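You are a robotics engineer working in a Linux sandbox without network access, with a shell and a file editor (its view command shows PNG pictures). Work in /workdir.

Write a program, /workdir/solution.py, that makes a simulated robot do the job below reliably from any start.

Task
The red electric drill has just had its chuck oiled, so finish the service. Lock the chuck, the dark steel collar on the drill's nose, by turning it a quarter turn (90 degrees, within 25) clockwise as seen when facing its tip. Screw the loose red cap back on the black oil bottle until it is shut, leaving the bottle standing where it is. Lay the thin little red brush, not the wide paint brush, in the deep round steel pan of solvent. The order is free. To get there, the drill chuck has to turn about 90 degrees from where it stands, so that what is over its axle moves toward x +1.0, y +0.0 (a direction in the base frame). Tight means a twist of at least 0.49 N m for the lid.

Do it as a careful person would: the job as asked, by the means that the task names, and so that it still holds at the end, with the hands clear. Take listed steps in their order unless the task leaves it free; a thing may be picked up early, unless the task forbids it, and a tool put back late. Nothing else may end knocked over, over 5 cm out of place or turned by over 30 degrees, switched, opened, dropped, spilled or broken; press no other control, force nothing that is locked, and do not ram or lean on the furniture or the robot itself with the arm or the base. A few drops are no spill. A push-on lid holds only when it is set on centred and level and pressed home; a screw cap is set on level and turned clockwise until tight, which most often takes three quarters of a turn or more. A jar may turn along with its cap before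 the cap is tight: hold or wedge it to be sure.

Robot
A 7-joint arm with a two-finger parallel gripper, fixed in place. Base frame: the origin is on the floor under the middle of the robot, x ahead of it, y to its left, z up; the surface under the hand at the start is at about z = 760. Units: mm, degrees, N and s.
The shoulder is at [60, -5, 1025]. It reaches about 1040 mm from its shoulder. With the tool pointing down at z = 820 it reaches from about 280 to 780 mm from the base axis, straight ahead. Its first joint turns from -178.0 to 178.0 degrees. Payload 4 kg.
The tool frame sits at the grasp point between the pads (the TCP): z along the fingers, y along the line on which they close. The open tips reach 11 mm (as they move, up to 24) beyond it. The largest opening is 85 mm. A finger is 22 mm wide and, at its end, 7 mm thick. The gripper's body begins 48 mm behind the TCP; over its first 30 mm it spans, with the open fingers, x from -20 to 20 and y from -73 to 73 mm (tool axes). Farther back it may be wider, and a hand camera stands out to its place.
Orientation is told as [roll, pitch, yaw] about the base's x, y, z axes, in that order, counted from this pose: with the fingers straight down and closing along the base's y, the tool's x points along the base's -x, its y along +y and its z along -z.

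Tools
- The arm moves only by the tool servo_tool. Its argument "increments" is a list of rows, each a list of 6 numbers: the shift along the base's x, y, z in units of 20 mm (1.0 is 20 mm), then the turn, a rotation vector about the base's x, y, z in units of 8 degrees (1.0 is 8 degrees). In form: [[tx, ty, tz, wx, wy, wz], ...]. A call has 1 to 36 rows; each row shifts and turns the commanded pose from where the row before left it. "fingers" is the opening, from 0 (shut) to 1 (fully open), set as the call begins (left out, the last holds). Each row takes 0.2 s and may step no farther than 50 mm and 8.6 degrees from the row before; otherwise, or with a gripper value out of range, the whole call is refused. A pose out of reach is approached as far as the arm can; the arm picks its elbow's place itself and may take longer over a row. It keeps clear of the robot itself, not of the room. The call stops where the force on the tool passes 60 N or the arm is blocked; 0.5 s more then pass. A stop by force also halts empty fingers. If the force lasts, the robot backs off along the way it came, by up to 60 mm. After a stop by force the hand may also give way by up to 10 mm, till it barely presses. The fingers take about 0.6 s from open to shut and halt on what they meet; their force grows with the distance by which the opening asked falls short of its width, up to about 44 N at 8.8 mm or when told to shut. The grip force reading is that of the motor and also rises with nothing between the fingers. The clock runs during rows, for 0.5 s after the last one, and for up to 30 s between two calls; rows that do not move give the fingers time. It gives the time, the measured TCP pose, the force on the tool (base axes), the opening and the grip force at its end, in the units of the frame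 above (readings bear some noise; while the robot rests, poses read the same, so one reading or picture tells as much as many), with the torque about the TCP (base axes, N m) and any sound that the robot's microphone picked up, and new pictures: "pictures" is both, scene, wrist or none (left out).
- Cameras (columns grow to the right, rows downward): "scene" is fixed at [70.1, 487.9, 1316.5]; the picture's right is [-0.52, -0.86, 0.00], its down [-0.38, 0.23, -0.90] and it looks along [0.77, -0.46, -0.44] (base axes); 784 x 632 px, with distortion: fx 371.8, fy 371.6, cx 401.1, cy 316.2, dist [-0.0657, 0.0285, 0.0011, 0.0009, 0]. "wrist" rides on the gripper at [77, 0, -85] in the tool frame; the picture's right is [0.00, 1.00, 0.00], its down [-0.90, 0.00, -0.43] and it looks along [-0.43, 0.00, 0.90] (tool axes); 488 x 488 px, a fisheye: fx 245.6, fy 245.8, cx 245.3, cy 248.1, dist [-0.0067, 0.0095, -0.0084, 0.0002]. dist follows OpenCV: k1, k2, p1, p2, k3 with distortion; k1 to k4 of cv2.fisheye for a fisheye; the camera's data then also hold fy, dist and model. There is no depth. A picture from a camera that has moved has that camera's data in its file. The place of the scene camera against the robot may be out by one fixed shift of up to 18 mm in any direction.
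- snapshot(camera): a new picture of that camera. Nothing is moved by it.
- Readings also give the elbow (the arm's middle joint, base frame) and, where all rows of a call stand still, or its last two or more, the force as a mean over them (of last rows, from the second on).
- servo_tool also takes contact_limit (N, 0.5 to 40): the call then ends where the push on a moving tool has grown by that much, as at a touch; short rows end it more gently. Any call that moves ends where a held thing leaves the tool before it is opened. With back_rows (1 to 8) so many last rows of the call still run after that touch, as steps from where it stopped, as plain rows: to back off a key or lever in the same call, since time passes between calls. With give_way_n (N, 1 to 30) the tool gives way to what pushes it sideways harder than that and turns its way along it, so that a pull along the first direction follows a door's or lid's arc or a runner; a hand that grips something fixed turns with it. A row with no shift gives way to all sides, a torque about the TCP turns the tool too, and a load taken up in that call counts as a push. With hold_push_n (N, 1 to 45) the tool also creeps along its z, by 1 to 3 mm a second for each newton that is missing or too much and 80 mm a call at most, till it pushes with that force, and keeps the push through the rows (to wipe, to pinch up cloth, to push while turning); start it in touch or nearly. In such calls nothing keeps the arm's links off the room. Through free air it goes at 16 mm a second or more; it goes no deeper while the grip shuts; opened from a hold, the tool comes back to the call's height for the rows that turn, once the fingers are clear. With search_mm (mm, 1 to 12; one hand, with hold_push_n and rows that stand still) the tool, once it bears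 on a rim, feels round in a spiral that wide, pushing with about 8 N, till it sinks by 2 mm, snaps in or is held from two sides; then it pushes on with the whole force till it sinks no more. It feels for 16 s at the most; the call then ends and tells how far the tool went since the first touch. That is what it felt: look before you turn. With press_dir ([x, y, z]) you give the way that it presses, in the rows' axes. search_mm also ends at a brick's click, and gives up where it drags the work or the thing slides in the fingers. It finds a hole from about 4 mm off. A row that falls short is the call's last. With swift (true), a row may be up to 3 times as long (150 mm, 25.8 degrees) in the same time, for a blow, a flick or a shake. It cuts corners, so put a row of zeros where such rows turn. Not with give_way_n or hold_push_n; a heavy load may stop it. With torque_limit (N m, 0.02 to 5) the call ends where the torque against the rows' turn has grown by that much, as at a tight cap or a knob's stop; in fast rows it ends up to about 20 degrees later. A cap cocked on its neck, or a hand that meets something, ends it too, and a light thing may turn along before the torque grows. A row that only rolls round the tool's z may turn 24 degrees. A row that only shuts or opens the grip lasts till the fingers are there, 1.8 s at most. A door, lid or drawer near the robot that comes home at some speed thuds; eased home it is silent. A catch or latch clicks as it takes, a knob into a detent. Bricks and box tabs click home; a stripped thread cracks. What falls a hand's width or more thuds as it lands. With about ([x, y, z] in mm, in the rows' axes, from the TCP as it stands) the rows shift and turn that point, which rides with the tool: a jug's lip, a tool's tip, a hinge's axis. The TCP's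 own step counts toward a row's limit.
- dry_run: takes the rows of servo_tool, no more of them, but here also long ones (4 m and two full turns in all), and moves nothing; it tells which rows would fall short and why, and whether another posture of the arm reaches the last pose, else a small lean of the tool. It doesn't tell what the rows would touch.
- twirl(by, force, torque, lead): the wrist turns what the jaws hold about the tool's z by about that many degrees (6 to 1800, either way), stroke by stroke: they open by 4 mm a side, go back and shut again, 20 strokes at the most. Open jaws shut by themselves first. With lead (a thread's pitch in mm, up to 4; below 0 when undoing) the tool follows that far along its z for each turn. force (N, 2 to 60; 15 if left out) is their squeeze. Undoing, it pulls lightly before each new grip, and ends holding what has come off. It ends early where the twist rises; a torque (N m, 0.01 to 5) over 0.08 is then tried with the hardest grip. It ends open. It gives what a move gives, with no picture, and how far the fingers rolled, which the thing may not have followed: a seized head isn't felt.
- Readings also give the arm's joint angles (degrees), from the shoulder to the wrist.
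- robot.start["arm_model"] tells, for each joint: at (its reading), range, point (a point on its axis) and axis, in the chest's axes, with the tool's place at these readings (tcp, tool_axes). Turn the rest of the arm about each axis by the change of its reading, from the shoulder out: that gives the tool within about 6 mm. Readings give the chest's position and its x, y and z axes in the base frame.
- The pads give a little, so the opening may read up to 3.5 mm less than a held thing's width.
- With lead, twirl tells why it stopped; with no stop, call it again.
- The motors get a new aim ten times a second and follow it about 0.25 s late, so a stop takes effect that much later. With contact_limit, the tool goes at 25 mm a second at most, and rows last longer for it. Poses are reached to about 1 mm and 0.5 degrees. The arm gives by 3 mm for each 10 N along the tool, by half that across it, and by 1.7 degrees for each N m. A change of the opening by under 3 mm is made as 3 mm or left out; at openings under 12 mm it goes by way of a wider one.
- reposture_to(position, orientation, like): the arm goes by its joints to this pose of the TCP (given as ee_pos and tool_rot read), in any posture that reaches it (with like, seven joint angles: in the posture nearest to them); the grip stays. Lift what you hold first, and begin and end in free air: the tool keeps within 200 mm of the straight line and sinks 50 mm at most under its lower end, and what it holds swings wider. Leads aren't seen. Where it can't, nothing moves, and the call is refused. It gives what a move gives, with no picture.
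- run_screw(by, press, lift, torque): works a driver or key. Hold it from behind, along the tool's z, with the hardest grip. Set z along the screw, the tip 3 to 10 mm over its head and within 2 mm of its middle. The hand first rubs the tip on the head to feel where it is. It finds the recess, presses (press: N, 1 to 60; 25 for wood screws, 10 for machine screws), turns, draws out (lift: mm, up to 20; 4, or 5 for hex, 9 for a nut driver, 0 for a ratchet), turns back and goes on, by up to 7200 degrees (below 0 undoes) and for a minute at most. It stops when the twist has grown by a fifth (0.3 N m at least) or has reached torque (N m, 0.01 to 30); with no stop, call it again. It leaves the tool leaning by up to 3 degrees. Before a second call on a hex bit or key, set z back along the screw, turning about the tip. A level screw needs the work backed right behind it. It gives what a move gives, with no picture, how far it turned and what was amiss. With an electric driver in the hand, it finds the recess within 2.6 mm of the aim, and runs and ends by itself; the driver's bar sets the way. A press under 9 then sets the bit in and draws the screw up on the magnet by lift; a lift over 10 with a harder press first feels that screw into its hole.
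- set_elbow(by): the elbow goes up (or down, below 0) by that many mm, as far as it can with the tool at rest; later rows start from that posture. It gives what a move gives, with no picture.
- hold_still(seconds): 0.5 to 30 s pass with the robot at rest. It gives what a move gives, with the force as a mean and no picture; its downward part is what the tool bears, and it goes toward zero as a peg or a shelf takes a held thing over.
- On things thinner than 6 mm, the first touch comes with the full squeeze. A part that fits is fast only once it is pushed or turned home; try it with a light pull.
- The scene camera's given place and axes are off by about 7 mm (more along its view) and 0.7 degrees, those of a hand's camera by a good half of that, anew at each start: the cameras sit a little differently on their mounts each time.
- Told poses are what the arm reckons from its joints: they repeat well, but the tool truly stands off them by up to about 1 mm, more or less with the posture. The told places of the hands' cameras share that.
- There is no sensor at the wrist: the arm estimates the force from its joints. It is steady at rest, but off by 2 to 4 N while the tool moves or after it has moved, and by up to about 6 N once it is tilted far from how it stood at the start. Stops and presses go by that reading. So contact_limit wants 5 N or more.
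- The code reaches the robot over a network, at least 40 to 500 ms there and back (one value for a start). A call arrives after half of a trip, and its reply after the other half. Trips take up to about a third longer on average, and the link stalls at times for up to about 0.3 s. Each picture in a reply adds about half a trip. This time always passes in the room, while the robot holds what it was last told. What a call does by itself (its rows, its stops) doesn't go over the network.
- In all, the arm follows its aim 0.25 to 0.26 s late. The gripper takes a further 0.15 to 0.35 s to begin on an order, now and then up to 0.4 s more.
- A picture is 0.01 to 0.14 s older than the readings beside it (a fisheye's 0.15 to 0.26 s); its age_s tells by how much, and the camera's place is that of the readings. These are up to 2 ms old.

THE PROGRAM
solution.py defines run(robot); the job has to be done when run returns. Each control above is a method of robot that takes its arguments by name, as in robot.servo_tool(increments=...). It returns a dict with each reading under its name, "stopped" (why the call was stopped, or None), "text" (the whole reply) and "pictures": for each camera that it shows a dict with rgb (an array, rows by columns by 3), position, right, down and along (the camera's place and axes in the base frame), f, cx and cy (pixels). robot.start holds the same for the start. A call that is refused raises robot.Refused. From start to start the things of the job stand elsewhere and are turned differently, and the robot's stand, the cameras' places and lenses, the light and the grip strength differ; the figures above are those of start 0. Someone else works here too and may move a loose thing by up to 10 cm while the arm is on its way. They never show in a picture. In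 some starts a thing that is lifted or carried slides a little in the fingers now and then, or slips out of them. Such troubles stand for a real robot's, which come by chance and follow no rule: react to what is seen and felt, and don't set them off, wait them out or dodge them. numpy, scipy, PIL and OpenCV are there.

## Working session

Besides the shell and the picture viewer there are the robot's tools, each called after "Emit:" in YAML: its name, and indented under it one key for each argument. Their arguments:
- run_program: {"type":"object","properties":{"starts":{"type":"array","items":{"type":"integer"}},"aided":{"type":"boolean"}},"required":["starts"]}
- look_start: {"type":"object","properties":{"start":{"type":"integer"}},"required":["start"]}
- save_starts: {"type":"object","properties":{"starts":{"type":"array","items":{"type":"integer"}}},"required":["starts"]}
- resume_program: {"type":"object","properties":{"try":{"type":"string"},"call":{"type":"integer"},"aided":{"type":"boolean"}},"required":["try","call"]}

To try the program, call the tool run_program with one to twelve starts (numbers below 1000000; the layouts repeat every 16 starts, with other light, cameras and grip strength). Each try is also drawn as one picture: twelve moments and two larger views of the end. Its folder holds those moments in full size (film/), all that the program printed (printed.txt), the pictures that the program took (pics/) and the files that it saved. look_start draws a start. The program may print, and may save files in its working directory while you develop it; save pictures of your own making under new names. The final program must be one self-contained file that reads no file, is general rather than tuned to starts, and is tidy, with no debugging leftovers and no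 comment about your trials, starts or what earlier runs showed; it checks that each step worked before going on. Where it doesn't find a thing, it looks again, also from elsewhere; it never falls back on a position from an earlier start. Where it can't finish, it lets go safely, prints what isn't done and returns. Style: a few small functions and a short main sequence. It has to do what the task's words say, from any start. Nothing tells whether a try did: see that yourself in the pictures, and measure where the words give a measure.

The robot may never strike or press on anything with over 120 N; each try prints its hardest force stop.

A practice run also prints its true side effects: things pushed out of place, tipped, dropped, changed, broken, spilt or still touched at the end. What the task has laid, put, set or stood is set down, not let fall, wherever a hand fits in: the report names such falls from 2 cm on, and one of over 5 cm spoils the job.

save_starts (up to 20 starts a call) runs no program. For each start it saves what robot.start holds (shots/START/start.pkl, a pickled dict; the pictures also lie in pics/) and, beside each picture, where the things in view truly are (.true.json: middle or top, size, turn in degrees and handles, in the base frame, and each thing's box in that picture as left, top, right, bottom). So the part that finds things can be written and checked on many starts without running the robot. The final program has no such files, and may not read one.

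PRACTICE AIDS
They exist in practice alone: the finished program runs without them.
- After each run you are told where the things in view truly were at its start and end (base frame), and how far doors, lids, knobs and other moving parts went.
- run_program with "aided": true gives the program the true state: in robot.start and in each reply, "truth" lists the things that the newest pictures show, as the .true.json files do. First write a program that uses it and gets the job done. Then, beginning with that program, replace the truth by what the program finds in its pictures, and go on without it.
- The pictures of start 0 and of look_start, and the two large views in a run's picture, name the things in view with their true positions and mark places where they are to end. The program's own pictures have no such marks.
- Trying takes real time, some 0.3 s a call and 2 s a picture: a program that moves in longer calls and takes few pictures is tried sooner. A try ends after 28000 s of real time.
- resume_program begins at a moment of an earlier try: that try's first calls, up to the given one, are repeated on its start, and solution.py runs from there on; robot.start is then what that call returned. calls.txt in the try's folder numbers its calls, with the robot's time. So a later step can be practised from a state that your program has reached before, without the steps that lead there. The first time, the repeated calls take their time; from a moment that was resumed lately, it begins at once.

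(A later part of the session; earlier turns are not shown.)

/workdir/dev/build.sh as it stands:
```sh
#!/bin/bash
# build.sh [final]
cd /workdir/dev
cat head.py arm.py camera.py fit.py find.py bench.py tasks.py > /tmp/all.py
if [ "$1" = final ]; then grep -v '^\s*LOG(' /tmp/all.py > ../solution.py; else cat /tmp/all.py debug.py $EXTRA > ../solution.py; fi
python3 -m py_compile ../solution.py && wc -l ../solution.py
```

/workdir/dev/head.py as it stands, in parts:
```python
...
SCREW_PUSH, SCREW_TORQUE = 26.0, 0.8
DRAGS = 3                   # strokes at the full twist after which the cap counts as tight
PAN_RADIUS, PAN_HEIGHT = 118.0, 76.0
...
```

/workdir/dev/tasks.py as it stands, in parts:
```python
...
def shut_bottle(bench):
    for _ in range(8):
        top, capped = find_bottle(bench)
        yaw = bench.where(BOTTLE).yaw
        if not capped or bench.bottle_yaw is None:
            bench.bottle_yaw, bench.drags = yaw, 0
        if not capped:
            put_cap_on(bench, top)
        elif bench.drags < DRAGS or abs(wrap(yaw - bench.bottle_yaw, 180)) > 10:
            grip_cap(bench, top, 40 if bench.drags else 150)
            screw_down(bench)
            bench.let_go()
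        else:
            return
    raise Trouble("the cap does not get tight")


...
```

```bash
cd /workdir/runs && cat > ../dev/lg <<'E'
#!/bin/bash
grep -v '^ *[0-9.]* *  \[[0-9]*\] [0-9]' /workdir/runs/$1/log.txt | cut -c1-${2:-200}
E
chmod +x ../dev/lg; ../dev/lg 013_start4 | grep -v '\] pic' | head -150
```

```text
  28.2 calibrated [ 0.6 -1.4 -1.2  0.1 -0.2  0.1] 760.4 639
  28.2 locate bottle 6 [637.5 149.  106.2] 0.62 0.48
  28.2 locate cap 6 [4.700e+02 3.302e+02 1.000e-01] 0.89 0.55
  28.2 locate chuck 6 [700.4 333.3  89.2] 0.83 0.27
  28.2 locate pan 6 [ 6.618e+02 -1.001e+02  1.000e-01] 0.78 0.48
  28.2 locate brush 6 [443.4 198.6  47.1] 0.84 0.49
  55.0 locate bottle 4 [637.7 149.1 106.6] 0.78 0.52
  55.0 top False [638.  149.2 972.1] 0.63
  62.6 locate cap 1 [4.707e+02 3.298e+02 3.000e-01] 0.77 0.55
  87.6 in hand [-1.2  1.  24.7] 0.53
  93.5 neck again [638.5 149.6] 0.7
  96.5 in hand [-1.4  1.  24.4] 0.58
 107.4 in hand [-1.1  0.9 24.6] 0.57
 107.4 seat 0 0 [ 0.1  0.  25.2] -0.3
 128.2 locate bottle 4 [637.7 150.  106.5] 0.52 0.39
 128.2 top True [637.9 149.8 967.9] 0.46
 152.5 bottle turn 2 0.24
 159.7 bottle turn 0 0.37
 167.0 bottle turn -2 0.36
 174.3 bottle turn 0 0.34
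 181.5 bottle turn 2 0.38
 188.7 bottle turn -2 0.43
 196.4 bottle turn -30 0.35
 199.6 bottle turn 0 0.38
 208.0 bottle turn -48 0.3
 211.9 bottle turn 2 0.35
 219.8 bottle turn -44 0.29
 223.4 bottle turn 0 0.32
 244.9 locate bottle 4 [638.3 149.1 108.8] 0.5 0.41
 244.9 top True [638.6 148.8 965.2] 0.46
 244.9 # shut yaw -30.5 z 1034.9 Fz -1 Tz -0.07 ([639.0, 149.0, 871.0], -70.0, 62.0)
 263.9 locate bottle 4 [638.4 149.  108.9] 0.51 0.4
 263.9 top True [638.7 148.9 965.3] 0.47
 283.8 # push yaw -165.8 z 990.0 Fz 25 Tz 0.00 ([639.0, 148.0, 872.0], -70.0, 62.0)
 288.4 # end yaw -204.8 z 988.4 Fz -1 Tz 0.00 ([642.0, 149.0, 872.0], -107.0, 62.0)
 291.4 bottle turn -32 0.38
 291.4 # push 26 speed 4 lim 0.4 stopped in row 10: yaw -204.8 z 988.4 Fz 2 Tz 0.00 ([642.0, 149.0, 871.0], -107.0, 62.0)
 295.6 # push yaw -172.7 z 988.3 Fz 26 Tz -0.19 ([643.0, 150.0, 872.0], -75.0, 62.0)
 298.2 # end yaw -193.0 z 987.6 Fz 1 Tz -0.01 ([648.0, 150.0, 872.0], -94.0, 62.0)
 301.1 bottle turn -20 0.37
 301.1 # push 26 speed 4 lim 0.5 stopped in row 6:  yaw -193.1 z 987.7 Fz 3 Tz -0.01 ([648.0, 150.0, 872.0], -94.0, 62.0)
 304.8 # push yaw -173.3 z 987.5 Fz 25 Tz -0.12 ([649.0, 149.0, 872.0], -74.0, 62.0)
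 308.0 # end yaw -212.2 z 984.3 Fz 23 Tz 0.30 ([653.0, 149.0, 871.0], -108.0, 62.0)
 311.0 bottle turn -34 0.35
 311.0 # push 26 speed 4 lim 0.6  yaw -213.0 z 984.5 Fz 2 Tz 0.08 ([651.0, 149.0, 872.0], -110.0, 63.0)
 315.2 # push yaw -179.2 z 984.3 Fz 25 Tz -0.18 ([648.0, 152.0, 872.0], -76.0, 63.0)
 319.2 # end yaw -218.4 z 980.0 Fz 27 Tz 0.17 ([655.0, 150.0, 871.0], -107.0, 63.0)
 322.1 bottle turn -34 0.38
 322.1 # push 26 speed 4 lim 0.7  yaw -218.9 z 980.6 Fz 1 Tz 0.10 ([653.0, 150.0, 872.0], -108.0, 63.0)
 348.1 locate bottle 4 [648.7 151.7 105. ] 0.5 0.39
 348.1 top True [648.5 151.6 965.2] 0.45
 388.1 locate bottle 4 [648.3 151.7 105.1] 0.51 0.39
 388.1 top True [648.9 151.6 965.1] 0.45
 408.6 # push yaw -165.4 z 989.7 Fz 25 Tz 0.03 ([649.0, 151.0, 872.0], -74.0, 62.0)
 411.5 # end yaw -204.7 z 988.2 Fz 25 Tz 0.40 ([653.0, 151.0, 871.0], -110.0, 61.0)
 414.4 bottle turn -40 0.38
 414.4 # push 26 speed 10 lim 0.4  yaw -205.4 z 988.1 Fz 2 Tz -0.01 ([652.0, 151.0, 872.0], -111.0, 62.0)
 418.8 # push yaw -164.9 z 987.8 Fz 26 Tz 0.06 ([649.0, 151.0, 872.0], -71.0, 61.0)
 420.6 # end yaw -204.4 z 986.2 Fz 26 Tz 0.18 ([652.0, 151.0, 871.0], -108.0, 61.0)
 423.5 bottle turn -36 0.38
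 423.5 # push 26 speed 10 lim 0.5  yaw -205.2 z 986.5 Fz 4 Tz -0.06 ([650.0, 151.0, 871.0], -109.0, 61.0)
 427.7 # push yaw -169.3 z 986.4 Fz 25 Tz -0.03 ([650.0, 151.0, 871.0], -73.0, 60.0)
 430.6 # end yaw -208.6 z 985.0 Fz 27 Tz 0.34 ([652.0, 151.0, 871.0], -111.0, 60.0)
 433.5 bottle turn -38 0.37
 433.5 # push 26 speed 10 lim 0.6  yaw -209.3 z 984.8 Fz 3 Tz -0.02 ([651.0, 151.0, 871.0], -112.0, 60.0)
 438.0 # push yaw -171.4 z 984.6 Fz 26 Tz 0.04 ([649.0, 152.0, 871.0], -75.0, 60.0)
 439.8 # end yaw -210.4 z 983.2 Fz 25 Tz 0.31 ([651.0, 151.0, 871.0], -111.0, 59.0)
 442.8 bottle turn -38 0.36
 442.8 # push 26 speed 10 lim 0.7  yaw -211.2 z 983.2 Fz 3 Tz -0.11 ([650.0, 151.0, 872.0], -112.0, 59.0)
 468.3 locate bottle 4 [648.8 151.7 104.9] 0.51 0.39
 468.3 top True [649.2 151.6 964.9] 0.45
 484.0 # push yaw -165.9 z 989.2 Fz 32 Tz -0.22 ([650.0, 151.0, 872.0], -74.0, 59.0)
 486.3 # end yaw -188.7 z 986.4 Fz -1 Tz 0.05 ([654.0, 155.0, 871.0], -93.0, 59.0)
 489.2 bottle turn -18 0.37
 489.2 # push 34 speed 4 lim 0.4 stopped in row 7:  yaw -188.6 z 986.4 Fz 3 Tz 0.06 ([654.0, 155.0, 872.0], -93.0, 59.0)
 493.1 # push yaw -170.7 z 986.3 Fz 34 Tz -0.09 ([656.0, 156.0, 872.0], -75.0, 59.0)
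 497.1 # end yaw -210.1 z 981.7 Fz 31 Tz 0.21 ([662.0, 154.0, 872.0], -111.0, 59.0)
 500.0 bottle turn -40 0.39
 500.0 # push 34 speed 4 lim 0.5  yaw -210.5 z 982.0 Fz 2 Tz 0.00 ([660.0, 154.0, 872.0], -113.0, 59.0)
 526.2 locate bottle 4 [654.7 157.4 106.2] 0.51 0.41
 526.2 top True [654.7 157.1 964.9] 0.46
 546.3 # push yaw -165.1 z 989.8 Fz 32 Tz -0.20 ([656.0, 157.0, 872.0], -73.0, 59.0)
 550.7 # end yaw -204.2 z 984.6 Fz 32 Tz 0.34 ([661.0, 158.0, 871.0], -107.0, 59.0)
 553.6 bottle turn -34 0.38
 553.6 # push 34 speed 4 lim 0.6  yaw -204.9 z 985.1 Fz 2 Tz -0.07 ([659.0, 158.0, 872.0], -108.0, 59.0)
 557.9 # push yaw -171.1 z 984.3 Fz 33 Tz -0.03 ([657.0, 158.0, 872.0], -75.0, 59.0)
 562.3 # end yaw -210.0 z 980.1 Fz 33 Tz 0.47 ([661.0, 158.0, 871.0], -109.0, 59.0)
 565.3 bottle turn -36 0.38
 565.3 # push 34 speed 4 lim 0.7  yaw -211.0 z 980.0 Fz 2 Tz -0.05 ([658.0, 157.0, 872.0], -111.0, 59.0)
 591.5 locate bottle 4 [656.  159.4 104.2] 0.5 0.42
 591.5 top True [656.3 159.2 964.8] 0.46
 632.8 locate bottle 4 [655.9 159.3 104.1] 0.5 0.4
 632.8 top True [656.5 158.9 964.8] 0.45
 653.4 # push yaw -165.1 z 989.4 Fz 32 Tz -0.24 ([657.0, 159.0, 872.0], -75.0, 59.0)
 655.0 # end yaw -186.1 z 986.2 Fz -0 Tz -0.09 ([661.0, 162.0, 871.0], -91.0, 59.0)
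 658.0 bottle turn -14 0.38
 658.0 # push 34 speed 10 lim 0.4 stopped in row 3:  yaw -186.1 z 986.2 Fz 3 Tz -0.08 ([661.0, 162.0, 871.0], -91.0, 59.0)
 661.8 # push yaw -172.1 z 986.1 Fz 33 Tz -0.29 ([662.0, 163.0, 872.0], -77.0, 59.0)
 664.9 # end yaw -210.0 z 983.0 Fz 0 Tz 0.03 ([667.0, 161.0, 872.0], -112.0, 59.0)
 667.9 bottle turn -40 0.36
 667.9 # push 34 speed 10 lim 0.5 stopped in row 4:  yaw -209.9 z 983.0 Fz 2 Tz 0.01 ([667.0, 161.0, 871.0], -112.0, 59.0)
 672.4 # push yaw -169.9 z 983.2 Fz 33 Tz -0.12 ([669.0, 163.0, 872.0], -72.0, 59.0)
 674.2 # end yaw -209.4 z 976.3 Fz 28 Tz 0.21 ([675.0, 162.0, 872.0], -103.0, 59.0)
 677.1 bottle turn -34 0.33
 677.1 # push 34 speed 10 lim 0.6  yaw -209.7 z 977.2 Fz 4 Tz 0.09 ([673.0, 161.0, 872.0], -104.0, 58.0)
 703.4 locate bottle 4 [668.6 162.8 108.7] 0.48 0.39
 703.4 top True [668.4 162.7 965.4] 0.47
 723.4 # push yaw -165.3 z 989.5 Fz 32 Tz -0.19 ([669.0, 162.0, 872.0], -71.0, 59.0)
 725.8 # end yaw -204.1 z 985.0 Fz 31 Tz 0.40 ([674.0, 164.0, 871.0], -104.0, 58.0)
 728.8 bottle turn -32 0.38
 728.8 # push 34 speed 10 lim 0.7  yaw -205.0 z 985.2 Fz 2 Tz -0.16 ([672.0, 163.0, 872.0], -106.0, 59.0)
 754.8 locate bottle 4 [670.3 164.4 105.5] 0.5 0.42
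 754.8 top True [670.5 164.2 964.6] 0.46
 775.1 # push yaw -165.1 z 988.4 Fz 36 Tz -0.08 ([672.0, 165.0, 872.0], -74.0, 58.0)
 779.1 # end yaw -204.1 z 974.4 Fz 43 Tz 0.19 ([678.0, 165.0, 872.0], -101.0, 58.0)
 782.0 bottle turn -26 0.39
 782.0 # push 42 speed 4 lim 0.4  yaw -204.7 z 974.9 Fz 3 Tz 0.01 ([675.0, 165.0, 872.0], -101.0, 58.0)
 807.8 locate bottle 4 [669.4 164.3 104.5] 0.5 0.41
 807.8 top True [669.8 164.1 964.9] 0.46
 828.3 # push yaw -165.2 z 989.3 Fz 36 Tz -0.21 ([671.0, 164.0, 872.0], -75.0, 58.0)
 830.3 # end yaw -184.0 z 980.8 Fz 0 Tz -0.12 ([673.0, 168.0, 872.0], -87.0, 59.0)
 833.3 bottle turn -10 0.34
 833.3 # push 42 speed 4 lim 0.5 stopped in row 6:  yaw -183.9 z 980.7 Fz 3 Tz -0.07 ([673.0, 168.0, 872.0], -87.0, 59.0)
 858.0 locate bottle 4 [672.8 167.7 102.9] 0.5 0.41
 858.0 top True [672.7 167.6 964.8] 0.46
 877.5 # push yaw -164.7 z 989.6 Fz 34 Tz -0.10 ([674.0, 168.0, 872.0], -77.0, 59.0)
 881.1 # end yaw -204.3 z 974.3 Fz 39 Tz 0.13 ([680.0, 167.0, 872.0], -102.0, 59.0)
 884.1 bottle turn -26 0.39
 884.1 # push 42 speed 4 lim 0.6  yaw -204.6 z 974.8 Fz 5 Tz -0.11 ([676.0, 168.0, 872.0], -102.0, 59.0)
 910.0 locate bottle 4 [671.3 169.7 103.7] 0.51 0.4
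 910.0 top True [671.8 169.6 965. ] 0.45
 929.9 # push yaw -164.8 z 989.3 Fz 36 Tz -0.13 ([673.0, 170.0, 872.0], -76.0, 59.0)
 933.5 # end yaw -204.3 z 974.1 Fz 41 Tz 0.22 ([678.0, 170.0, 872.0], -101.0, 58.0)
 936.5 bottle turn -30 0.39
 936.5 # push 42 speed 4 lim 0.7  yaw -204.5 z 974.7 Fz 4 Tz -0.05 ([675.0, 170.0, 872.0], -101.0, 58.0)
 962.0 locate bottle 4 [671.5 169.8 108.3] 0.5 0.39
 962.0 top True [671.8 169.6 965.4] 0.47
1004.7 locate bottle 4 [671.7 169.3 108.2] 0.49 0.41
1004.7 top True [672.  169.1 965.2] 0.46
1024.9 # push yaw -165.1 z 989.8 Fz 34 Tz -0.09 ([673.0, 169.0, 872.0], -71.0, 58.0)
1026.8 # end yaw -181.6 z 983.6 Fz -0 Tz -0.04 ([675.0, 173.0, 872.0], -84.0, 59.0)
1029.8 bottle turn -10 0.35
1029.8 # push 42 speed 10 lim 0.4 stopped in row 3:  yaw -181.5 z 983.6 Fz 3 Tz 0.02 ([675.0, 173.0, 872.0], -84.0, 59.0)
1033.4 # push yaw -171.7 z 983.4 Fz 35 Tz 0.06 ([677.0, 173.0, 872.0], -74.0, 58.0)
1035.3 # end yaw -211.3 z 975.0 Fz 40 Tz 0.18 ([684.0, 171.0, 872.0], -109.0, 59.0)
1038.2 bottle turn -36 0.36
1038.2 # push 42 speed 10 lim 0.5  yaw -211.5 z 975.5 Fz 4 Tz -0.10 ([680.0, 172.0, 872.0], -109.0, 59.0)
1063.9 locate bottle 4 [675.1 173.2 106.9] 0.5 0.41
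1063.9 top True [675.2 173.  965.1] 0.46
1083.8 # push yaw -164.7 z 989.4 Fz 36 Tz -0.24 ([676.0, 173.0, 872.0], -73.0, 59.0)
```

```bash
cd /workdir/runs && ../dev/lg 013_start8 | head -75;  ../dev/lg 013_start8 | grep '# push [0-9]'
```

```text
  17.1   [4] pic 0 bottle[640, 196, 871]/160.0 lid[420, 380, 771]/-90.0 chuck[650, 381, 793]/-0.0 brush[387, 119, 765]/31.0 pan[662, -55, 798]/84.0
  22.0   [7] pic 1 bottle[640, 196, 871]/160.0 chuck[650, 381, 793]/-0.0 brush[387, 119, 765]/31.0 pan[662, -55, 798]/84.0
  26.4   [10] pic 2 bottle[640, 196, 871]/160.0 lid[420, 380, 771]/-90.0 chuck[650, 381, 793]/-0.0 brush[387, 119, 765]/31.0 pan[662, -55, 798]/84.0
  30.4   [13] pic 3 bottle[640, 196, 871]/160.0 chuck[650, 381, 793]/-0.0 brush[387, 119, 765]/31.0 pan[662, -55, 798]/84.0
  34.4   [16] pic 4 bottle[640, 196, 871]/160.0 chuck[650, 381, 793]/-0.0 brush[387, 119, 765]/31.0 pan[662, -55, 798]/84.0
  39.3   [19] pic 5 bottle[640, 196, 871]/160.0 lid[420, 380, 771]/-90.0 chuck[650, 381, 793]/-0.0 brush[387, 119, 765]/31.0 pan[662, -55, 798]/84.0
  39.3 calibrated [ 2.6  3.5 -5.9 -0.1  0.3 -0.6] 760.0 589
  39.3 locate bottle 6 [639.6 195.4 164.2] 0.61 0.43
  39.3 locate cap 6 [419.8 381.4  -1.2] 0.94 0.45
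  39.3 locate chuck 6 [650.2 383.8  89.5] 0.78 0.23
  39.3 locate pan 6 [ 6.626e+02 -5.520e+01  5.000e-01] 0.8 0.51
  39.3 locate brush 6 [367.8 108.9  30.7] 0.85 0.43
  50.5   [22] pic 6 bottle[640, 196, 871]/160.0 lid[420, 380, 771]/-90.0 chuck[650, 381, 793]/-0.0 brush[387, 119, 765]/31.0 pan[662, -55, 798]/84.0
  55.3   [25] pic 7 bottle[640, 196, 871]/160.0 lid[420, 380, 771]/-90.0 chuck[650, 381, 793]/-0.0 brush[387, 119, 765]/31.0 pan[662, -55, 798]/84.0
  60.1   [28] pic 8 bottle[640, 196, 871]/160.0 lid[420, 380, 771]/-90.0 chuck[650, 381, 793]/-0.0 brush[387, 119, 765]/31.0 pan[662, -55, 798]/84.0
  64.9   [31] pic 9 bottle[640, 196, 871]/160.0 lid[420, 380, 771]/-90.0 chuck[650, 381, 793]/-0.0 brush[387, 119, 765]/31.0 pan[662, -55, 798]/84.0
  64.9 locate bottle 4 [640.  196.4 160.1] 0.73 0.51
  64.9 top False [639.9 196.2 972.8] 0.55
  73.5   [35] pic 10 bottle[640, 196, 871]/160.0 lid[420, 380, 771]/-90.0 chuck[650, 381, 793]/-0.0 brush[387, 119, 765]/31.0 pan[662, -55, 798]/84.0
  73.5 locate cap 1 [4.208e+02 3.802e+02 2.000e-01] 0.77 0.56
  97.0   [53] pic 11 bottle[640, 196, 871]/160.0 lid[421, 380, 771]/-90.0 chuck[650, 381, 793]/-0.0 brush[387, 119, 765]/31.0 pan[662, -55, 798]/84.0
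  97.0 in hand [-0.3  0.7 26.4] 0.55
 102.8   [56] pic 12 bottle[640, 196, 871]/160.0 lid[666, 184, 1019]/-133.0 chuck[650, 381, 793]/-0.0 brush[387, 119, 765]/31.0 pan[662, -55, 798]/84.0
 102.8 neck again [640.3 196.7] 0.51
 105.6   [59] pic 13 bottle[640, 196, 871]/160.0 lid[639, 196, 1014]/-133.0 chuck[650, 381, 793]/-0.0 brush[387, 119, 765]/31.0 pan[662, -55, 798]/84.0
 105.6 in hand [ 0.3  0.9 26.7] 0.59
 114.9   [68] pic 14 bottle[640, 195, 872]/160.0 lid[640, 194, 979]/-133.0 chuck[650, 381, 793]/-0.0 brush[387, 119, 765]/31.0 pan[662, -55, 798]/84.0
 114.9 in hand [ 0.3  0.6 26.6] 0.59
 114.9 seat 0 0 [ 0.6  0.  26.4] -0.5
 120.3   [73] pic 15 bottle[640, 195, 871]/160.0 lid[640, 195, 978]/-133.0 chuck[650, 381, 793]/-0.0 brush[387, 119, 765]/31.0 pan[662, -55, 798]/84.0
 125.0   [76] pic 16 bottle[640, 195, 871]/160.0 lid[640, 195, 978]/-133.0 chuck[650, 381, 793]/-0.0 brush[387, 119, 765]/31.0 pan[662, -55, 798]/84.0
 129.8   [79] pic 17 bottle[640, 195, 871]/160.0 lid[640, 195, 978]/-133.0 chuck[650, 381, 793]/-0.0 brush[387, 119, 765]/31.0 pan[662, -55, 798]/84.0
 134.6   [82] pic 18 bottle[640, 195, 871]/160.0 lid[640, 195, 978]/-133.0 chuck[650, 381, 793]/-0.0 brush[387, 119, 765]/31.0 pan[662, -55, 798]/84.0
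 134.6 locate bottle 4 [640.1 195.  160. ] 0.43 0.41
 134.6 top True [640.  195.  968.6] 0.45
 157.5   [94] pic 19 bottle[640, 195, 871]/160.0 lid[640, 195, 978]/-133.0 chuck[650, 381, 793]/-0.0 brush[387, 119, 765]/31.0 pan[662, -55, 798]/84.0
 157.5 bottle turn -2 0.31
 164.2   [99] pic 20 bottle[640, 195, 872]/160.0 lid[640, 194, 978]/179.0 chuck[650, 381, 793]/-0.0 brush[387, 119, 765]/31.0 pan[662, -55, 798]/84.0
 164.2 bottle turn -4 0.28
 171.0   [104] pic 21 bottle[640, 194, 872]/160.0 lid[640, 194, 978]/131.0 chuck[650, 381, 793]/-0.0 brush[387, 119, 765]/31.0 pan[662, -55, 798]/84.0
 171.0 bottle turn -2 0.26
 177.8   [109] pic 22 bottle[640, 195, 872]/160.0 lid[640, 195, 977]/83.0 chuck[650, 381, 793]/-0.0 brush[387, 119, 765]/31.0 pan[662, -55, 798]/84.0
 177.8 bottle turn 2 0.27
 184.5   [114] pic 23 bottle[640, 195, 872]/160.0 lid[640, 195, 976]/34.0 chuck[650, 381, 793]/-0.0 brush[387, 119, 765]/31.0 pan[662, -55, 798]/84.0
 184.5 bottle turn 0 0.42
 191.2   [119] pic 24 bottle[640, 195, 872]/160.0 lid[640, 195, 976]/-14.0 chuck[650, 381, 793]/-0.0 brush[387, 119, 765]/31.0 pan[662, -55, 798]/84.0
 191.2 bottle turn -2 0.35
 197.9   [124] pic 25 bottle[641, 195, 872]/128.0 lid[641, 195, 976]/-60.0 chuck[650, 381, 793]/-0.0 brush[387, 119, 765]/31.0 pan[662, -55, 798]/84.0
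 197.9 bottle turn -34 0.39
 200.9   [127] pic 26 bottle[640, 194, 872]/162.0 lid[641, 195, 976]/-26.0 chuck[650, 381, 793]/-0.0 brush[387, 119, 765]/31.0 pan[662, -55, 798]/84.0
 200.9 bottle turn 2 0.39
 207.6   [132] pic 27 bottle[641, 196, 872]/117.0 lid[641, 196, 976]/-72.0 chuck[650, 381, 793]/-0.0 brush[387, 119, 765]/31.0 pan[662, -55, 798]/84.0
 207.6 bottle turn -44 0.35
 210.8   [135] pic 28 bottle[640, 195, 872]/160.0 lid[640, 195, 976]/-28.0 chuck[650, 381, 793]/-0.0 brush[387, 119, 765]/31.0 pan[662, -55, 798]/84.0
 210.8 bottle turn 0 0.4
 217.5   [140] pic 29 bottle[641, 195, 872]/116.0 lid[641, 195, 976]/-72.0 chuck[650, 381, 793]/-0.0 brush[387, 119, 765]/31.0 pan[662, -55, 798]/84.0
 217.5 bottle turn -44 0.33
 220.8   [143] pic 30 bottle[640, 195, 872]/160.0 lid[640, 195, 976]/-28.0 chuck[650, 381, 793]/-0.0 brush[387, 119, 765]/31.0 pan[662, -55, 798]/84.0
 220.8 bottle turn 2 0.39
 226.3   [148] pic 31 bottle[640, 196, 871]/160.0 lid[640, 196, 976]/-28.0 chuck[650, 381, 793]/-0.0 brush[387, 119, 765]/31.0 pan[662, -55, 798]/84.0
 231.1   [151] pic 32 bottle[640, 196, 871]/160.0 lid[640, 196, 976]/-28.0 chuck[650, 381, 793]/-0.0 brush[387, 119, 765]/31.0 pan[662, -55, 798]/84.0
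 235.8   [154] pic 33 bottle[640, 196, 871]/160.0 lid[640, 196, 976]/-28.0 chuck[650, 381, 793]/-0.0 brush[387, 119, 765]/31.0 pan[662, -55, 798]/84.0
 240.6   [157] pic 34 bottle[640, 196, 871]/160.0 lid[640, 196, 976]/-28.0 chuck[650, 381, 793]/-0.0 brush[387, 119, 765]/31.0 pan[662, -55, 798]/84.0
 240.6 locate bottle 4 [640.  195.8 159.7] 0.43 0.43
 240.6 top True [639.8 195.8 965.5] 0.44
 240.6 # shut yaw -26.6 z 1035.8 Fz 0 Tz 0.15 ([640.0, 196.0, 871.0], 160.0, 172.0)
 244.2   [160] pic 35 bottle[640, 196, 871]/160.0 lid[640, 196, 976]/-28.0 chuck[650, 381, 793]/-0.0 brush[387, 119, 765]/31.0 pan[662, -55, 798]/84.0
 249.0   [163] pic 36 bottle[640, 196, 871]/160.0 lid[640, 196, 976]/-28.0 chuck[650, 381, 793]/-0.0 brush[387, 119, 765]/31.0 pan[662, -55, 798]/84.0
 253.7   [166] pic 37 bottle[640, 196, 871]/160.0 lid[640, 196, 976]/-28.0 chuck[650, 381, 793]/-0.0 brush[387, 119, 765]/31.0 pan[662, -55, 798]/84.0
 258.5   [169] pic 38 bottle[640, 196, 871]/160.0 lid[640, 196, 976]/-28.0 chuck[650, 381, 793]/-0.0 brush[387, 119, 765]/31.0 pan[662, -55, 798]/84.0
 258.5 locate bottle 4 [639.6 195.8 -20.2] 0.43 0.42
 258.5 top True [640.  195.6 964.4] 0.43
 277.3 # push yaw -161.4 z 989.2 Fz 26 Tz 0.08 ([640.0, 196.0, 871.0], 160.0, 172.0)
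 280.3 # end yaw -182.0 z 988.6 Fz 0 Tz 0.07 ([644.0, 196.0, 871.0], 140.0, 172.0)
 283.0   [183] pic 39 bottle[644, 196, 871]/140.0 lid[644, 196, 976]/-48.0 chuck[650, 381, 793]/-0.0 brush[387, 119, 765]/31.0 pan[662, -55, 798]/84.0
 283.0 # push 26 speed 4 lim 0.4 stopped in row 6:  yaw -182.0 z 988.6 Fz 3 Tz 0.09 ([644.0, 196.0, 871.0], 140.0, 172.0)
 293.2 # push 26 speed 4 lim 0.5  yaw -203.8 z 986.0 Fz 2 Tz 0.13 ([646.0, 196.0, 872.0], 121.0, 171.0)
 303.3 # push 26 speed 4 lim 0.6  yaw -205.7 z 983.7 Fz 2 Tz 0.04 ([645.0, 196.0, 872.0], 120.0, 171.0)
 313.9 # push 26 speed 4 lim 0.7  yaw -207.8 z 982.3 Fz 3 Tz 0.12 ([646.0, 196.0, 872.0], 119.0, 172.0)
 362.4 # push 26 speed 10 lim 0.4  yaw -201.6 z 988.4 Fz 2 Tz 0.03 ([647.0, 199.0, 872.0], 121.0, 171.0)
 371.3 # push 26 speed 10 lim 0.5  yaw -205.4 z 986.4 Fz 3 Tz 0.08 ([647.0, 198.0, 871.0], 120.0, 170.0)
 380.1 # push 26 speed 10 lim 0.6  yaw -207.3 z 984.6 Fz 2 Tz 0.11 ([646.0, 199.0, 872.0], 120.0, 169.0)
 389.4 # push 26 speed 10 lim 0.7  yaw -209.3 z 982.0 Fz 2 Tz 0.09 ([647.0, 198.0, 872.0], 121.0, 169.0)
 474.1 # push 34 speed 4 lim 0.4 stopped in row 3:  yaw -168.3 z 988.2 Fz 1 Tz 0.03 ([647.0, 204.0, 872.0], 152.0, 169.0)
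 481.9 # push 34 speed 4 lim 0.5 stopped in row 4:  yaw -175.5 z 986.8 Fz 1 Tz 0.22 ([651.0, 208.0, 872.0], 146.0, 168.0)
 490.6 # push 34 speed 4 lim 0.6  yaw -201.6 z 984.9 Fz 2 Tz 0.17 ([655.0, 208.0, 872.0], 120.0, 169.0)
 501.3 # push 34 speed 4 lim 0.7  yaw -203.4 z 980.6 Fz 3 Tz 0.03 ([656.0, 208.0, 872.0], 121.0, 169.0)
 588.9 # push 34 speed 10 lim 0.4 stopped in row 3:  yaw -172.7 z 988.3 Fz 2 Tz 0.06 ([654.0, 213.0, 872.0], 149.0, 168.0)
 597.8 # push 34 speed 10 lim 0.5  yaw -202.8 z 984.3 Fz 2 Tz -0.05 ([657.0, 213.0, 872.0], 121.0, 169.0)
 607.2 # push 34 speed 10 lim 0.6  yaw -206.7 z 977.8 Fz 3 Tz 0.12 ([657.0, 214.0, 872.0], 125.0, 168.0)
 656.0 # push 34 speed 10 lim 0.7  yaw -200.1 z 985.5 Fz 2 Tz -0.06 ([658.0, 215.0, 872.0], 124.0, 167.0)
 700.1 # push 42 speed 4 lim 0.4 stopped in row 4:  yaw -172.3 z 985.8 Fz 2 Tz 0.12 ([657.0, 221.0, 872.0], 150.0, 167.0)
 709.2 # push 42 speed 4 lim 0.5 stopped in row 7:  yaw -186.9 z 974.4 Fz 1 Tz 0.05 ([662.0, 225.0, 872.0], 142.0, 168.0)
 758.4 # push 42 speed 4 lim 0.6 stopped in row 10: yaw -192.8 z 973.2 Fz 2 Tz 0.13 ([667.0, 229.0, 872.0], 142.0, 168.0)
 808.2 # push 42 speed 4 lim 0.7  yaw -199.0 z 972.6 Fz 4 Tz 0.00 ([670.0, 234.0, 872.0], 147.0, 168.0)
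 894.1 # push 42 speed 10 lim 0.4 stopped in row 3:  yaw -182.6 z 976.5 Fz 2 Tz 0.12 ([673.0, 233.0, 872.0], 147.0, 167.0)
 942.5 # push 42 speed 10 lim 0.5 stopped in row 4:  yaw -195.4 z 973.5 Fz 1 Tz 0.03 ([678.0, 237.0, 872.0], 139.0, 167.0)
 990.6 # push 42 speed 10 lim 0.6  yaw -198.8 z 974.1 Fz 3 Tz -0.04 ([682.0, 239.0, 872.0], 139.0, 167.0)
1040.6 # push 42 speed 10 lim 0.7  yaw -199.0 z 973.3 Fz 4 Tz -0.07 ([682.0, 240.0, 872.0], 144.0, 167.0)
```

```bash
cd /workdir/runs && grep '# step' 012_start4/log.txt | awk '{print $5,$11,$12,$13}' | tr -d '(),' | awk '{printf "%s:%s(%s) ", 334-$4, $2, $3}'; echo; ../dev/lg 013_start4 | sed -n 20,60p | cut -c1-110; grep -n '\[1[0-3][0-9]\]' 013_start8/log.txt | cut -c1-200 | sed -n 18,40p; grep '^#' 00[56]_start1/*.txt 007_start{49,65,81}/log.txt | cut -c1-170
```

```text
217:0.08(-80.0) 218:-0.03(-80.0) 218:-0.04(-80.0) 220:-0.09(-80.0) 220:-0.02(-80.0) 221:-0.09(-80.0) 222:-0.11(-80.0) 223:-0.03(-80.0) 224:-0.04(-80.0) 225:-0.07(-80.0) 226:-0.12(-80.0) 227:-0.01(-80.0) 228:0.06(-80.0) 229:0.08(-80.0) 230:-0.02(-80.0) 230:0.04(-80.0) 231:-0.01(-80.0) 233:-0.04(-80.0) 233:0.02(-80.0) 234:0.08(-80.0) 235:0.10(-80.0) 236:-0.01(-80.0) 237:0.02(-80.0) 238:-0.01(-80.0) 239:0.00(-80.0) 240:0.04(-80.0) 241:0.02(-80.0) 242:0.04(-80.0) 243:-0.04(-80.0) 244:0.15(-80.0) 245:0.00(-80.0) 246:0.09(-80.0) 247:0.18(-80.0) 247:0.19(-80.0) 248:0.27(-80.0) 249:0.29(-80.0) 249:0.30(-80.0) 250:0.43(-80.0) 250:0.21(-81.0) 251:0.13(-82.0) 250:0.32(-83.0) 251:0.31(-83.0) 251:0.03(-84.0) 251:0.17(-85.0) 251:0.17(-86.0) 250:0.22(-87.0) 251:0.32(-87.0) 251:0.25(-88.0) 252:0.31(-88.0) 252:0.29(-89.0) 
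  62.6 locate cap 1 [4.707e+02 3.298e+02 3.000e-01] 0.77 0.55
  87.6   [53] pic 11 bottle[638, 149, 871]/-73.0 lid[471, 330, 771]/-90.0 chuck[700, 331, 793]/-0.0 brush[429,
  87.6 in hand [-1.2  1.  24.7] 0.53
  93.5   [56] pic 12 bottle[638, 149, 871]/-73.0 lid[664, 133, 1020]/-114.0 chuck[700, 331, 793]/-0.0 brush[42
  93.5 neck again [638.5 149.6] 0.7
  96.5   [59] pic 13 bottle[638, 149, 871]/-73.0 lid[639, 149, 1016]/-114.0 chuck[700, 331, 793]/-0.0 brush[42
  96.5 in hand [-1.4  1.  24.4] 0.58
 107.4   [68] pic 14 bottle[638, 149, 872]/-73.0 lid[638, 148, 979]/-114.0 chuck[700, 331, 793]/-0.0 brush[429
 107.4 in hand [-1.1  0.9 24.6] 0.57
 107.4 seat 0 0 [ 0.1  0.  25.2] -0.3
 113.1   [73] pic 15 bottle[638, 150, 871]/-73.0 lid[638, 150, 979]/-114.0 chuck[700, 331, 793]/-0.0 brush[429
 118.1   [76] pic 16 bottle[638, 150, 871]/-73.0 lid[638, 150, 979]/-114.0 chuck[700, 331, 793]/-0.0 brush[429
 123.1   [79] pic 17 bottle[638, 150, 871]/-73.0 lid[638, 150, 979]/-114.0 chuck[700, 331, 793]/-0.0 brush[429
 128.2   [82] pic 18 bottle[638, 150, 871]/-73.0 lid[638, 150, 979]/-114.0 chuck[700, 331, 793]/-0.0 brush[429
 128.2 locate bottle 4 [637.7 150.  106.5] 0.52 0.39
 128.2 top True [637.9 149.8 967.9] 0.46
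 152.5   [94] pic 19 bottle[638, 149, 871]/-73.0 lid[638, 149, 979]/-114.0 chuck[700, 331, 793]/-0.0 brush[429
 152.5 bottle turn 2 0.24
 159.7   [99] pic 20 bottle[638, 149, 872]/-73.0 lid[638, 149, 978]/-163.0 chuck[700, 331, 793]/-0.0 brush[429
 159.7 bottle turn 0 0.37
 167.0   [104] pic 21 bottle[638, 149, 872]/-73.0 lid[639, 150, 978]/149.0 chuck[700, 331, 793]/-0.0 brush[429
 167.0 bottle turn -2 0.36
 174.3   [109] pic 22 bottle[638, 149, 872]/-73.0 lid[639, 149, 977]/101.0 chuck[700, 331, 793]/-0.0 brush[429
 174.3 bottle turn 0 0.34
 181.5   [114] pic 23 bottle[638, 149, 872]/-72.0 lid[639, 149, 976]/52.0 chuck[700, 331, 793]/-0.0 brush[429,
 181.5 bottle turn 2 0.38
 188.7   [119] pic 24 bottle[638, 149, 872]/-73.0 lid[638, 149, 976]/3.0 chuck[700, 331, 793]/-0.0 brush[429, 
 188.7 bottle turn -2 0.43
 196.4   [124] pic 25 bottle[639, 148, 872]/-106.0 lid[639, 148, 976]/-43.0 chuck[700, 331, 793]/-0.0 brush[42
 196.4 bottle turn -30 0.35
 199.6   [127] pic 26 bottle[638, 149, 872]/-76.0 lid[638, 149, 976]/-13.0 chuck[700, 331, 793]/-0.0 brush[429
 199.6 bottle turn 0 0.38
 208.0   [132] pic 27 bottle[638, 148, 872]/-119.0 lid[639, 148, 976]/-56.0 chuck[700, 331, 793]/-0.0 brush[42
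 208.0 bottle turn -48 0.3
 211.9   [135] pic 28 bottle[639, 148, 872]/-71.0 lid[639, 148, 976]/-8.0 chuck[700, 331, 793]/-0.0 brush[429,
 211.9 bottle turn 2 0.35
 219.8   [140] pic 29 bottle[639, 149, 872]/-115.0 lid[639, 149, 976]/-52.0 chuck[700, 331, 793]/-0.0 brush[42
 219.8 bottle turn -44 0.29
 223.4   [143] pic 30 bottle[638, 149, 872]/-70.0 lid[638, 149, 976]/-8.0 chuck[700, 331, 793]/-0.0 brush[429,
 223.4 bottle turn 0 0.32
 229.6   [148] pic 31 bottle[639, 149, 871]/-70.0 lid[639, 149, 976]/-8.0 chuck[700, 331, 793]/-0.0 brush[429,
138: 190.3   [117] 6 {'hold_push_n': 2} p [640.1, 194.4, 989.4] [-0.3, 0.3, 109.0] F [-1.1, 0.3, 0.5] Tz 0.17 w 39.1 g 34.6 j7 -75.9  
139: 191.2   [118] 1  p [640.2, 194.3, 989.4] [-0.3, 0.2, 109.0] F [-1.3, 0.5, -0.2] Tz 0.17 w 39.1 g 34.5 j7 -75.9  
140: 191.2   [119] pic 24 bottle[640, 195, 872]/160.0 lid[640, 195, 976]/-14.0 chuck[650, 381, 793]/-0.0 brush[387, 119, 765]/31.0 pan[662, -55, 798]/84.0
142: 193.2   [120] 4 {'hold_push_n': 26.0} p [640.0, 194.2, 989.3] [-0.5, 0.2, 109.0] F [-5.3, -0.1, 24.3] Tz 0.18 w 39.1 g 34.3 j7 -75.8  
143: 195.1   [121] 4 {'hold_push_n': 26.0, 'torque_limit': 0.8} p [642.1, 194.4, 987.6] [-0.4, -0.9, 62.0] F [-0.6, -1.5, 26.4] Tz 0.46 w 39.1 g 34.7 j7 -119.6  
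144: 197.0   [122] 6 {'hold_push_n': 2} p [640.7, 194.0, 987.8] [-0.4, -0.7, 60.8] F [2.0, -1.1, 1.3] Tz 0.0 w 39.1 g 35.3 j7 -120.7  
145: 197.9   [123] 1  p [640.4, 194.3, 987.8] [-0.5, -0.6, 60.8] F [1.8, -1.4, 1.4] Tz 0.01 w 39.1 g 34.9 j7 -120.8  
146: 197.9   [124] pic 25 bottle[641, 195, 872]/128.0 lid[641, 195, 976]/-60.0 chuck[650, 381, 793]/-0.0 brush[387, 119, 765]/31.0 pan[662, -55, 798]/84.0
148: 200.0   [125] 5  p [640.9, 194.4, 988.0] [-0.4, 0.1, 94.9] F [1.3, 0.7, -0.7] Tz 0.08 w 39.1 g 34.6 j7 -89.6  
149: 200.9   [126] 1  p [640.8, 194.7, 988.1] [-0.4, 0.1, 94.9] F [1.2, 0.4, -0.9] Tz 0.11 w 39.1 g 35.5 j7 -89.6  
150: 200.9   [127] pic 26 bottle[640, 194, 872]/162.0 lid[641, 195, 976]/-26.0 chuck[650, 381, 793]/-0.0 brush[387, 119, 765]/31.0 pan[662, -55, 798]/84.0
152: 202.9   [128] 4 {'hold_push_n': 26.0} p [640.4, 194.0, 987.9] [-0.7, -0.2, 95.0] F [-3.2, -1.0, 25.0] Tz 0.27 w 39.1 g 34.9 j7 -89.2  
153: 204.8   [129] 4 {'hold_push_n': 26.0, 'torque_limit': 0.8} p [641.2, 195.5, 985.6] [-0.2, -1.1, 47.7] F [0.5, 1.1, 25.4] Tz 0.47 w 39.6 g 35.0 j7 -133.4  
154: 206.7   [130] 6 {'hold_push_n': 2} p [640.8, 195.3, 985.9] [-0.1, -0.6, 46.9] F [3.2, 2.3, 1.5] Tz 0.12 w 39.6 g 34.5 j7 -134.3  
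155: 207.6   [131] 1  p [640.7, 195.1, 985.9] [-0.2, -0.6, 47.0] F [2.7, 2.9, 1.5] Tz 0.18 w 39.6 g 34.6 j7 -134.2  
156: 207.6   [132] pic 27 bottle[641, 196, 872]/117.0 lid[641, 196, 976]/-72.0 chuck[650, 381, 793]/-0.0 brush[387, 119, 765]/31.0 pan[662, -55, 798]/84.0
158: 209.9   [133] 6  p [640.9, 194.5, 985.7] [-0.2, 0.0, 90.6] F [1.1, -1.2, 0.0] Tz 0.07 w 39.6 g 35.0 j7 -94.2  
159: 210.8   [134] 1  p [640.1, 194.5, 985.7] [-0.2, 0.0, 91.0] F [2.4, -1.4, 0.0] Tz 0.04 w 39.6 g 34.9 j7 -93.7  
160: 210.8   [135] pic 28 bottle[640, 195, 872]/160.0 lid[640, 195, 976]/-28.0 chuck[650, 381, 793]/-0.0 brush[387, 119, 765]/31.0 pan[662, -55, 798]/84.0
162: 212.8   [136] 4 {'hold_push_n': 26.0} p [640.5, 193.6, 985.9] [-0.4, -0.2, 91.1] F [-0.8, -3.1, 25.5] Tz 0.16 w 39.6 g 34.4 j7 -93.5  
163: 214.7   [137] 4 {'hold_push_n': 26.0, 'torque_limit': 0.8} p [641.6, 195.2, 983.1] [-0.1, -1.0, 43.7] F [-0.1, -0.7, 24.5] Tz 0.48 w 39.6 g 34.1 j7 -137.6  
164: 216.6   [138] 6 {'hold_push_n': 2} p [641.2, 194.9, 983.2] [-0.3, -0.8, 42.9] F [1.4, 0.4, 2.4] Tz 0.15 w 39.6 g 34.6 j7 -138.4  
165: 217.5   [139] 1  p [641.2, 194.9, 983.2] [-0.3, -0.8, 42.9] F [1.2, 0.4, 2.4] Tz 0.13 w 39.6 g 34.4 j7 -138.5  
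006_start1/log.txt:# push t49 z988.4 yaw40.4 lag0.4 F[-2.7, -1.0, 30.6] Tz0.11 w38.8 g39 B[615, 202] -95 rel57
006_start1/log.txt:# turn-0.5 t50 z988.4 yaw40.1 lag0.6 F[-3.5, -1.1, 29.1] Tz0.20 w38.8 g40 B[615, 202] -95 rel57
006_start1/log.txt:# turn-0.5 t52 z988.4 yaw39.8 lag0.8 F[-3.4, -0.8, 30.0] Tz0.17 w38.8 g40 B[615, 202] -95 rel57
006_start1/log.txt:# turn-0.5 t53 z988.3 yaw39.3 lag0.8 F[-3.7, -0.1, 30.3] Tz0.21 w38.8 g40 B[615, 202] -95 rel56
006_start1/log.txt:# turn-0.5 t54 z988.3 yaw38.4 lag0.4 F[-3.1, -2.2, 30.4] Tz0.13 w38.8 g40 B[615, 202] -96 rel57
006_start1/log.txt:# turn-0.5 t55 z988.3 yaw38.3 lag0.8 F[-1.9, -3.2, 29.7] Tz0.18 w38.8 g40 B[615, 202] -96 rel57
006_start1/log.txt:# turn-0.5 t56 z988.2 yaw37.6 lag0.6 F[-1.3, -2.3, 27.5] Tz0.22 w38.8 g40 B[615, 203] -96 rel56
006_start1/log.txt:# turn-1.0 t58 z988.0 yaw36.8 lag0.8 F[-2.7, -1.5, 30.2] Tz0.19 w38.8 g40 B[615, 203] -97 rel56
006_start1/log.txt:# turn-1.0 t59 z987.9 yaw35.9 lag0.9 F[-1.7, -0.4, 31.4] Tz0.29 w38.8 g40 B[615, 203] -98 rel56
006_start1/log.txt:# turn-1.0 t60 z987.9 yaw35.1 lag1.1 F[0.1, -0.2, 29.1] Tz0.38 w38.8 g40 B[615, 203] -98 rel56
006_start1/log.txt:# turn-1.0 t61 z987.8 yaw34.0 lag1.0 F[-1.5, -1.1, 31.0] Tz0.51 w38.8 g40 B[615, 203] -99 rel56
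006_start1/log.txt:# turn+0.5 t62 z987.8 yaw34.0 lag0.5 F[-1.3, -0.2, 29.7] Tz0.39 w38.8 g40 B[615, 203] -99 rel56
006_start1/log.txt:# turn+0.5 t64 z987.8 yaw34.1 lag0.1 F[0.0, -1.1, 29.3] Tz0.18 w38.8 g40 B[615, 203] -99 rel56
006_start1/log.txt:# turn+0.5 t65 z987.8 yaw34.2 lag-0.3 F[-1.5, 1.2, 30.5] Tz-0.07 w38.8 g40 B[615, 203] -99 rel56
006_start1/log.txt:# turn+0.5 t66 z987.8 yaw34.6 lag-0.4 F[-0.2, 0.2, 30.3] Tz-0.10 w38.8 g39 B[615, 203] -99 rel56
006_start1/log.txt:# turn+1.0 t67 z987.8 yaw35.4 lag-0.6 F[-1.2, -0.9, 28.6] Tz-0.38 w38.8 g39 B[615, 203] -99 rel57
006_start1/log.txt:# turn+1.0 t68 z988.1 yaw36.7 lag-0.3 F[0.0, 0.8, 30.7] Tz-0.31 w38.8 g40 B[616, 203] -98 rel57
006_start1/log.txt:# turn+1.0 t70 z988.1 yaw37.6 lag-0.4 F[-1.2, 1.6, 27.7] Tz-0.25 w38.8 g39 B[616, 203] -97 rel56
006_start1/log.txt:# turn+1.0 t71 z988.0 yaw38.7 lag-0.3 F[-2.1, 1.5, 29.5] Tz-0.23 w38.8 g39 B[616, 203] -96 rel56
006_start1/log.txt:# turn+1.0 t72 z987.9 yaw39.4 lag-0.6 F[-1.2, 0.9, 30.1] Tz-0.44 w38.8 g39 B[616, 203] -96 rel57
006_start1/log.txt:# turn+1.0 t73 z987.8 yaw40.4 lag-0.6 F[-0.6, 1.1, 31.4] Tz-0.37 w38.8 g40 B[616, 203] -95 rel56
006_start1/log.txt:# turn+2.0 t74 z987.7 yaw42.4 lag-0.6 F[-0.8, 1.1, 30.6] Tz-0.29 w38.8 g39 B[617, 203] -94 rel57
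006_start1/log.txt:# turn+2.0 t76 z987.5 yaw44.6 lag-0.4 F[2.9, 0.3, 31.2] Tz-0.21 w38.8 g40 B[617, 203] -92 rel57
006_start1/log.txt:# turn+2.0 t77 z987.4 yaw46.5 lag-0.5 F[2.6, -3.1, 29.4] Tz-0.01 w38.8 g40 B[617, 203] -91 rel57
006_start1/log.txt:# turn+2.0 t78 z987.1 yaw48.5 lag-0.5 F[2.0, -1.2, 25.8] Tz-0.50 w38.8 g40 B[617, 203] -90 rel58
006_start1/log.txt:# turn+2.0 t79 z987.2 yaw50.5 lag-0.5 F[1.5, -1.3, 29.7] Tz-0.25 w38.8 g40 B[617, 203] -90 rel60
006_start1/log.txt:# turn+2.0 t80 z987.2 yaw52.6 lag-0.4 F[2.5, 1.5, 31.0] Tz-0.29 w38.8 g40 B[617, 203] -90 rel62
007_start49/log.txt:# N 18 sp 23 bottle yaw -27.0
007_start49/log.txt:# set t27 z992.6 yaw8.3 F[-2.8, -1.4, 11.0] Tz0.12 w38.9 g38 B[615, 203] -27 rel315
007_start49/log.txt:# run t34 z990.7 yaw152.6 F[-3.1, -0.9, 8.8] Tz0.11 w39.2 g38 B[615, 203] -28 rel101
007_start49/log.txt:# t t36 z990.1 yaw107.0 F[-0.2, -2.0, 18.3] Tz0.17 w39.2 g38 B[617, 202] -38 rel65
007_start49/log.txt:# t t39 z989.8 yaw60.9 F[-1.3, -1.9, 18.7] Tz0.29 w38.9 g38 B[617, 203] -80 rel62
007_start49/log.txt:# t t42 z989.3 yaw15.2 F[-1.1, 0.0, 21.2] Tz0.31 w38.9 g38 B[617, 203] -123 rel61
007_start65/log.txt:# N 18 sp 12 bottle yaw -27.0
007_start65/log.txt:# set t22 z1005.3 yaw8.1 F[0.5, -0.7, 9.7] Tz-0.13 w38.7 g36 B[615, 203] -27 rel317
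007_start65/log.txt:# run t29 z987.9 yaw152.0 F[2.0, -0.4, 9.6] Tz-0.09 w38.7 g35 B[615, 204] -30 rel104
007_start65/log.txt:# t t31 z987.5 yaw115.9 F[-1.4, -1.8, 19.0] Tz-0.04 w38.7 g36 B[615, 204] -30 rel68
007_start65/log.txt:# t t33 z987.0 yaw80.5 F[-0.6, -0.2, 17.3] Tz0.19 w38.7 g36 B[616, 205] -33 rel35
007_start65/log.txt:# t t36 z986.7 yaw44.2 F[-1.8, -0.5, 17.4] Tz0.17 w38.7 g35 B[617, 205] -65 rel31
007_start81/log.txt:# N 25 sp 12 bottle yaw -27.0
007_start81/log.txt:# set t25 z989.0 yaw8.1 F[-1.3, 0.1, 8.5] Tz0.06 w38.9 g37 B[615, 203] -27 rel317
007_start81/log.txt:# run t31 z986.3 yaw152.2 F[0.8, 1.6, 10.7] Tz-0.06 w38.9 g37 B[615, 203] -27 rel101
007_start81/log.txt:# t t33 z985.8 yaw116.6 F[-4.0, -1.3, 24.1] Tz0.24 w38.9 g37 B[616, 203] -29 rel68
007_start81/log.txt:# t t36 z984.6 yaw80.8 F[-1.2, -4.2, 23.2] Tz0.24 w38.9 g36 B[617, 203] -57 rel61
007_start81/log.txt:# t t38 z983.5 yaw44.5 F[2.2, -2.4, 21.5] Tz0.29 w38.9 g37 B[617, 203] -91 rel61
```

```bash
cd /workdir/dev && grep -ih "crack\|click\|thud" ../runs/01[123]*/log.txt | head; sed -i 's/^DRAGS = 3 /DRAGS = 5 /' head.py && sed -i 's/grip_cap(bench, top, 40 if bench.drags else 150)/grip_cap(bench, top, -65 if bench.drags else 150)/' tasks.py && ./build.sh
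```

```text
980 ../solution.py
```

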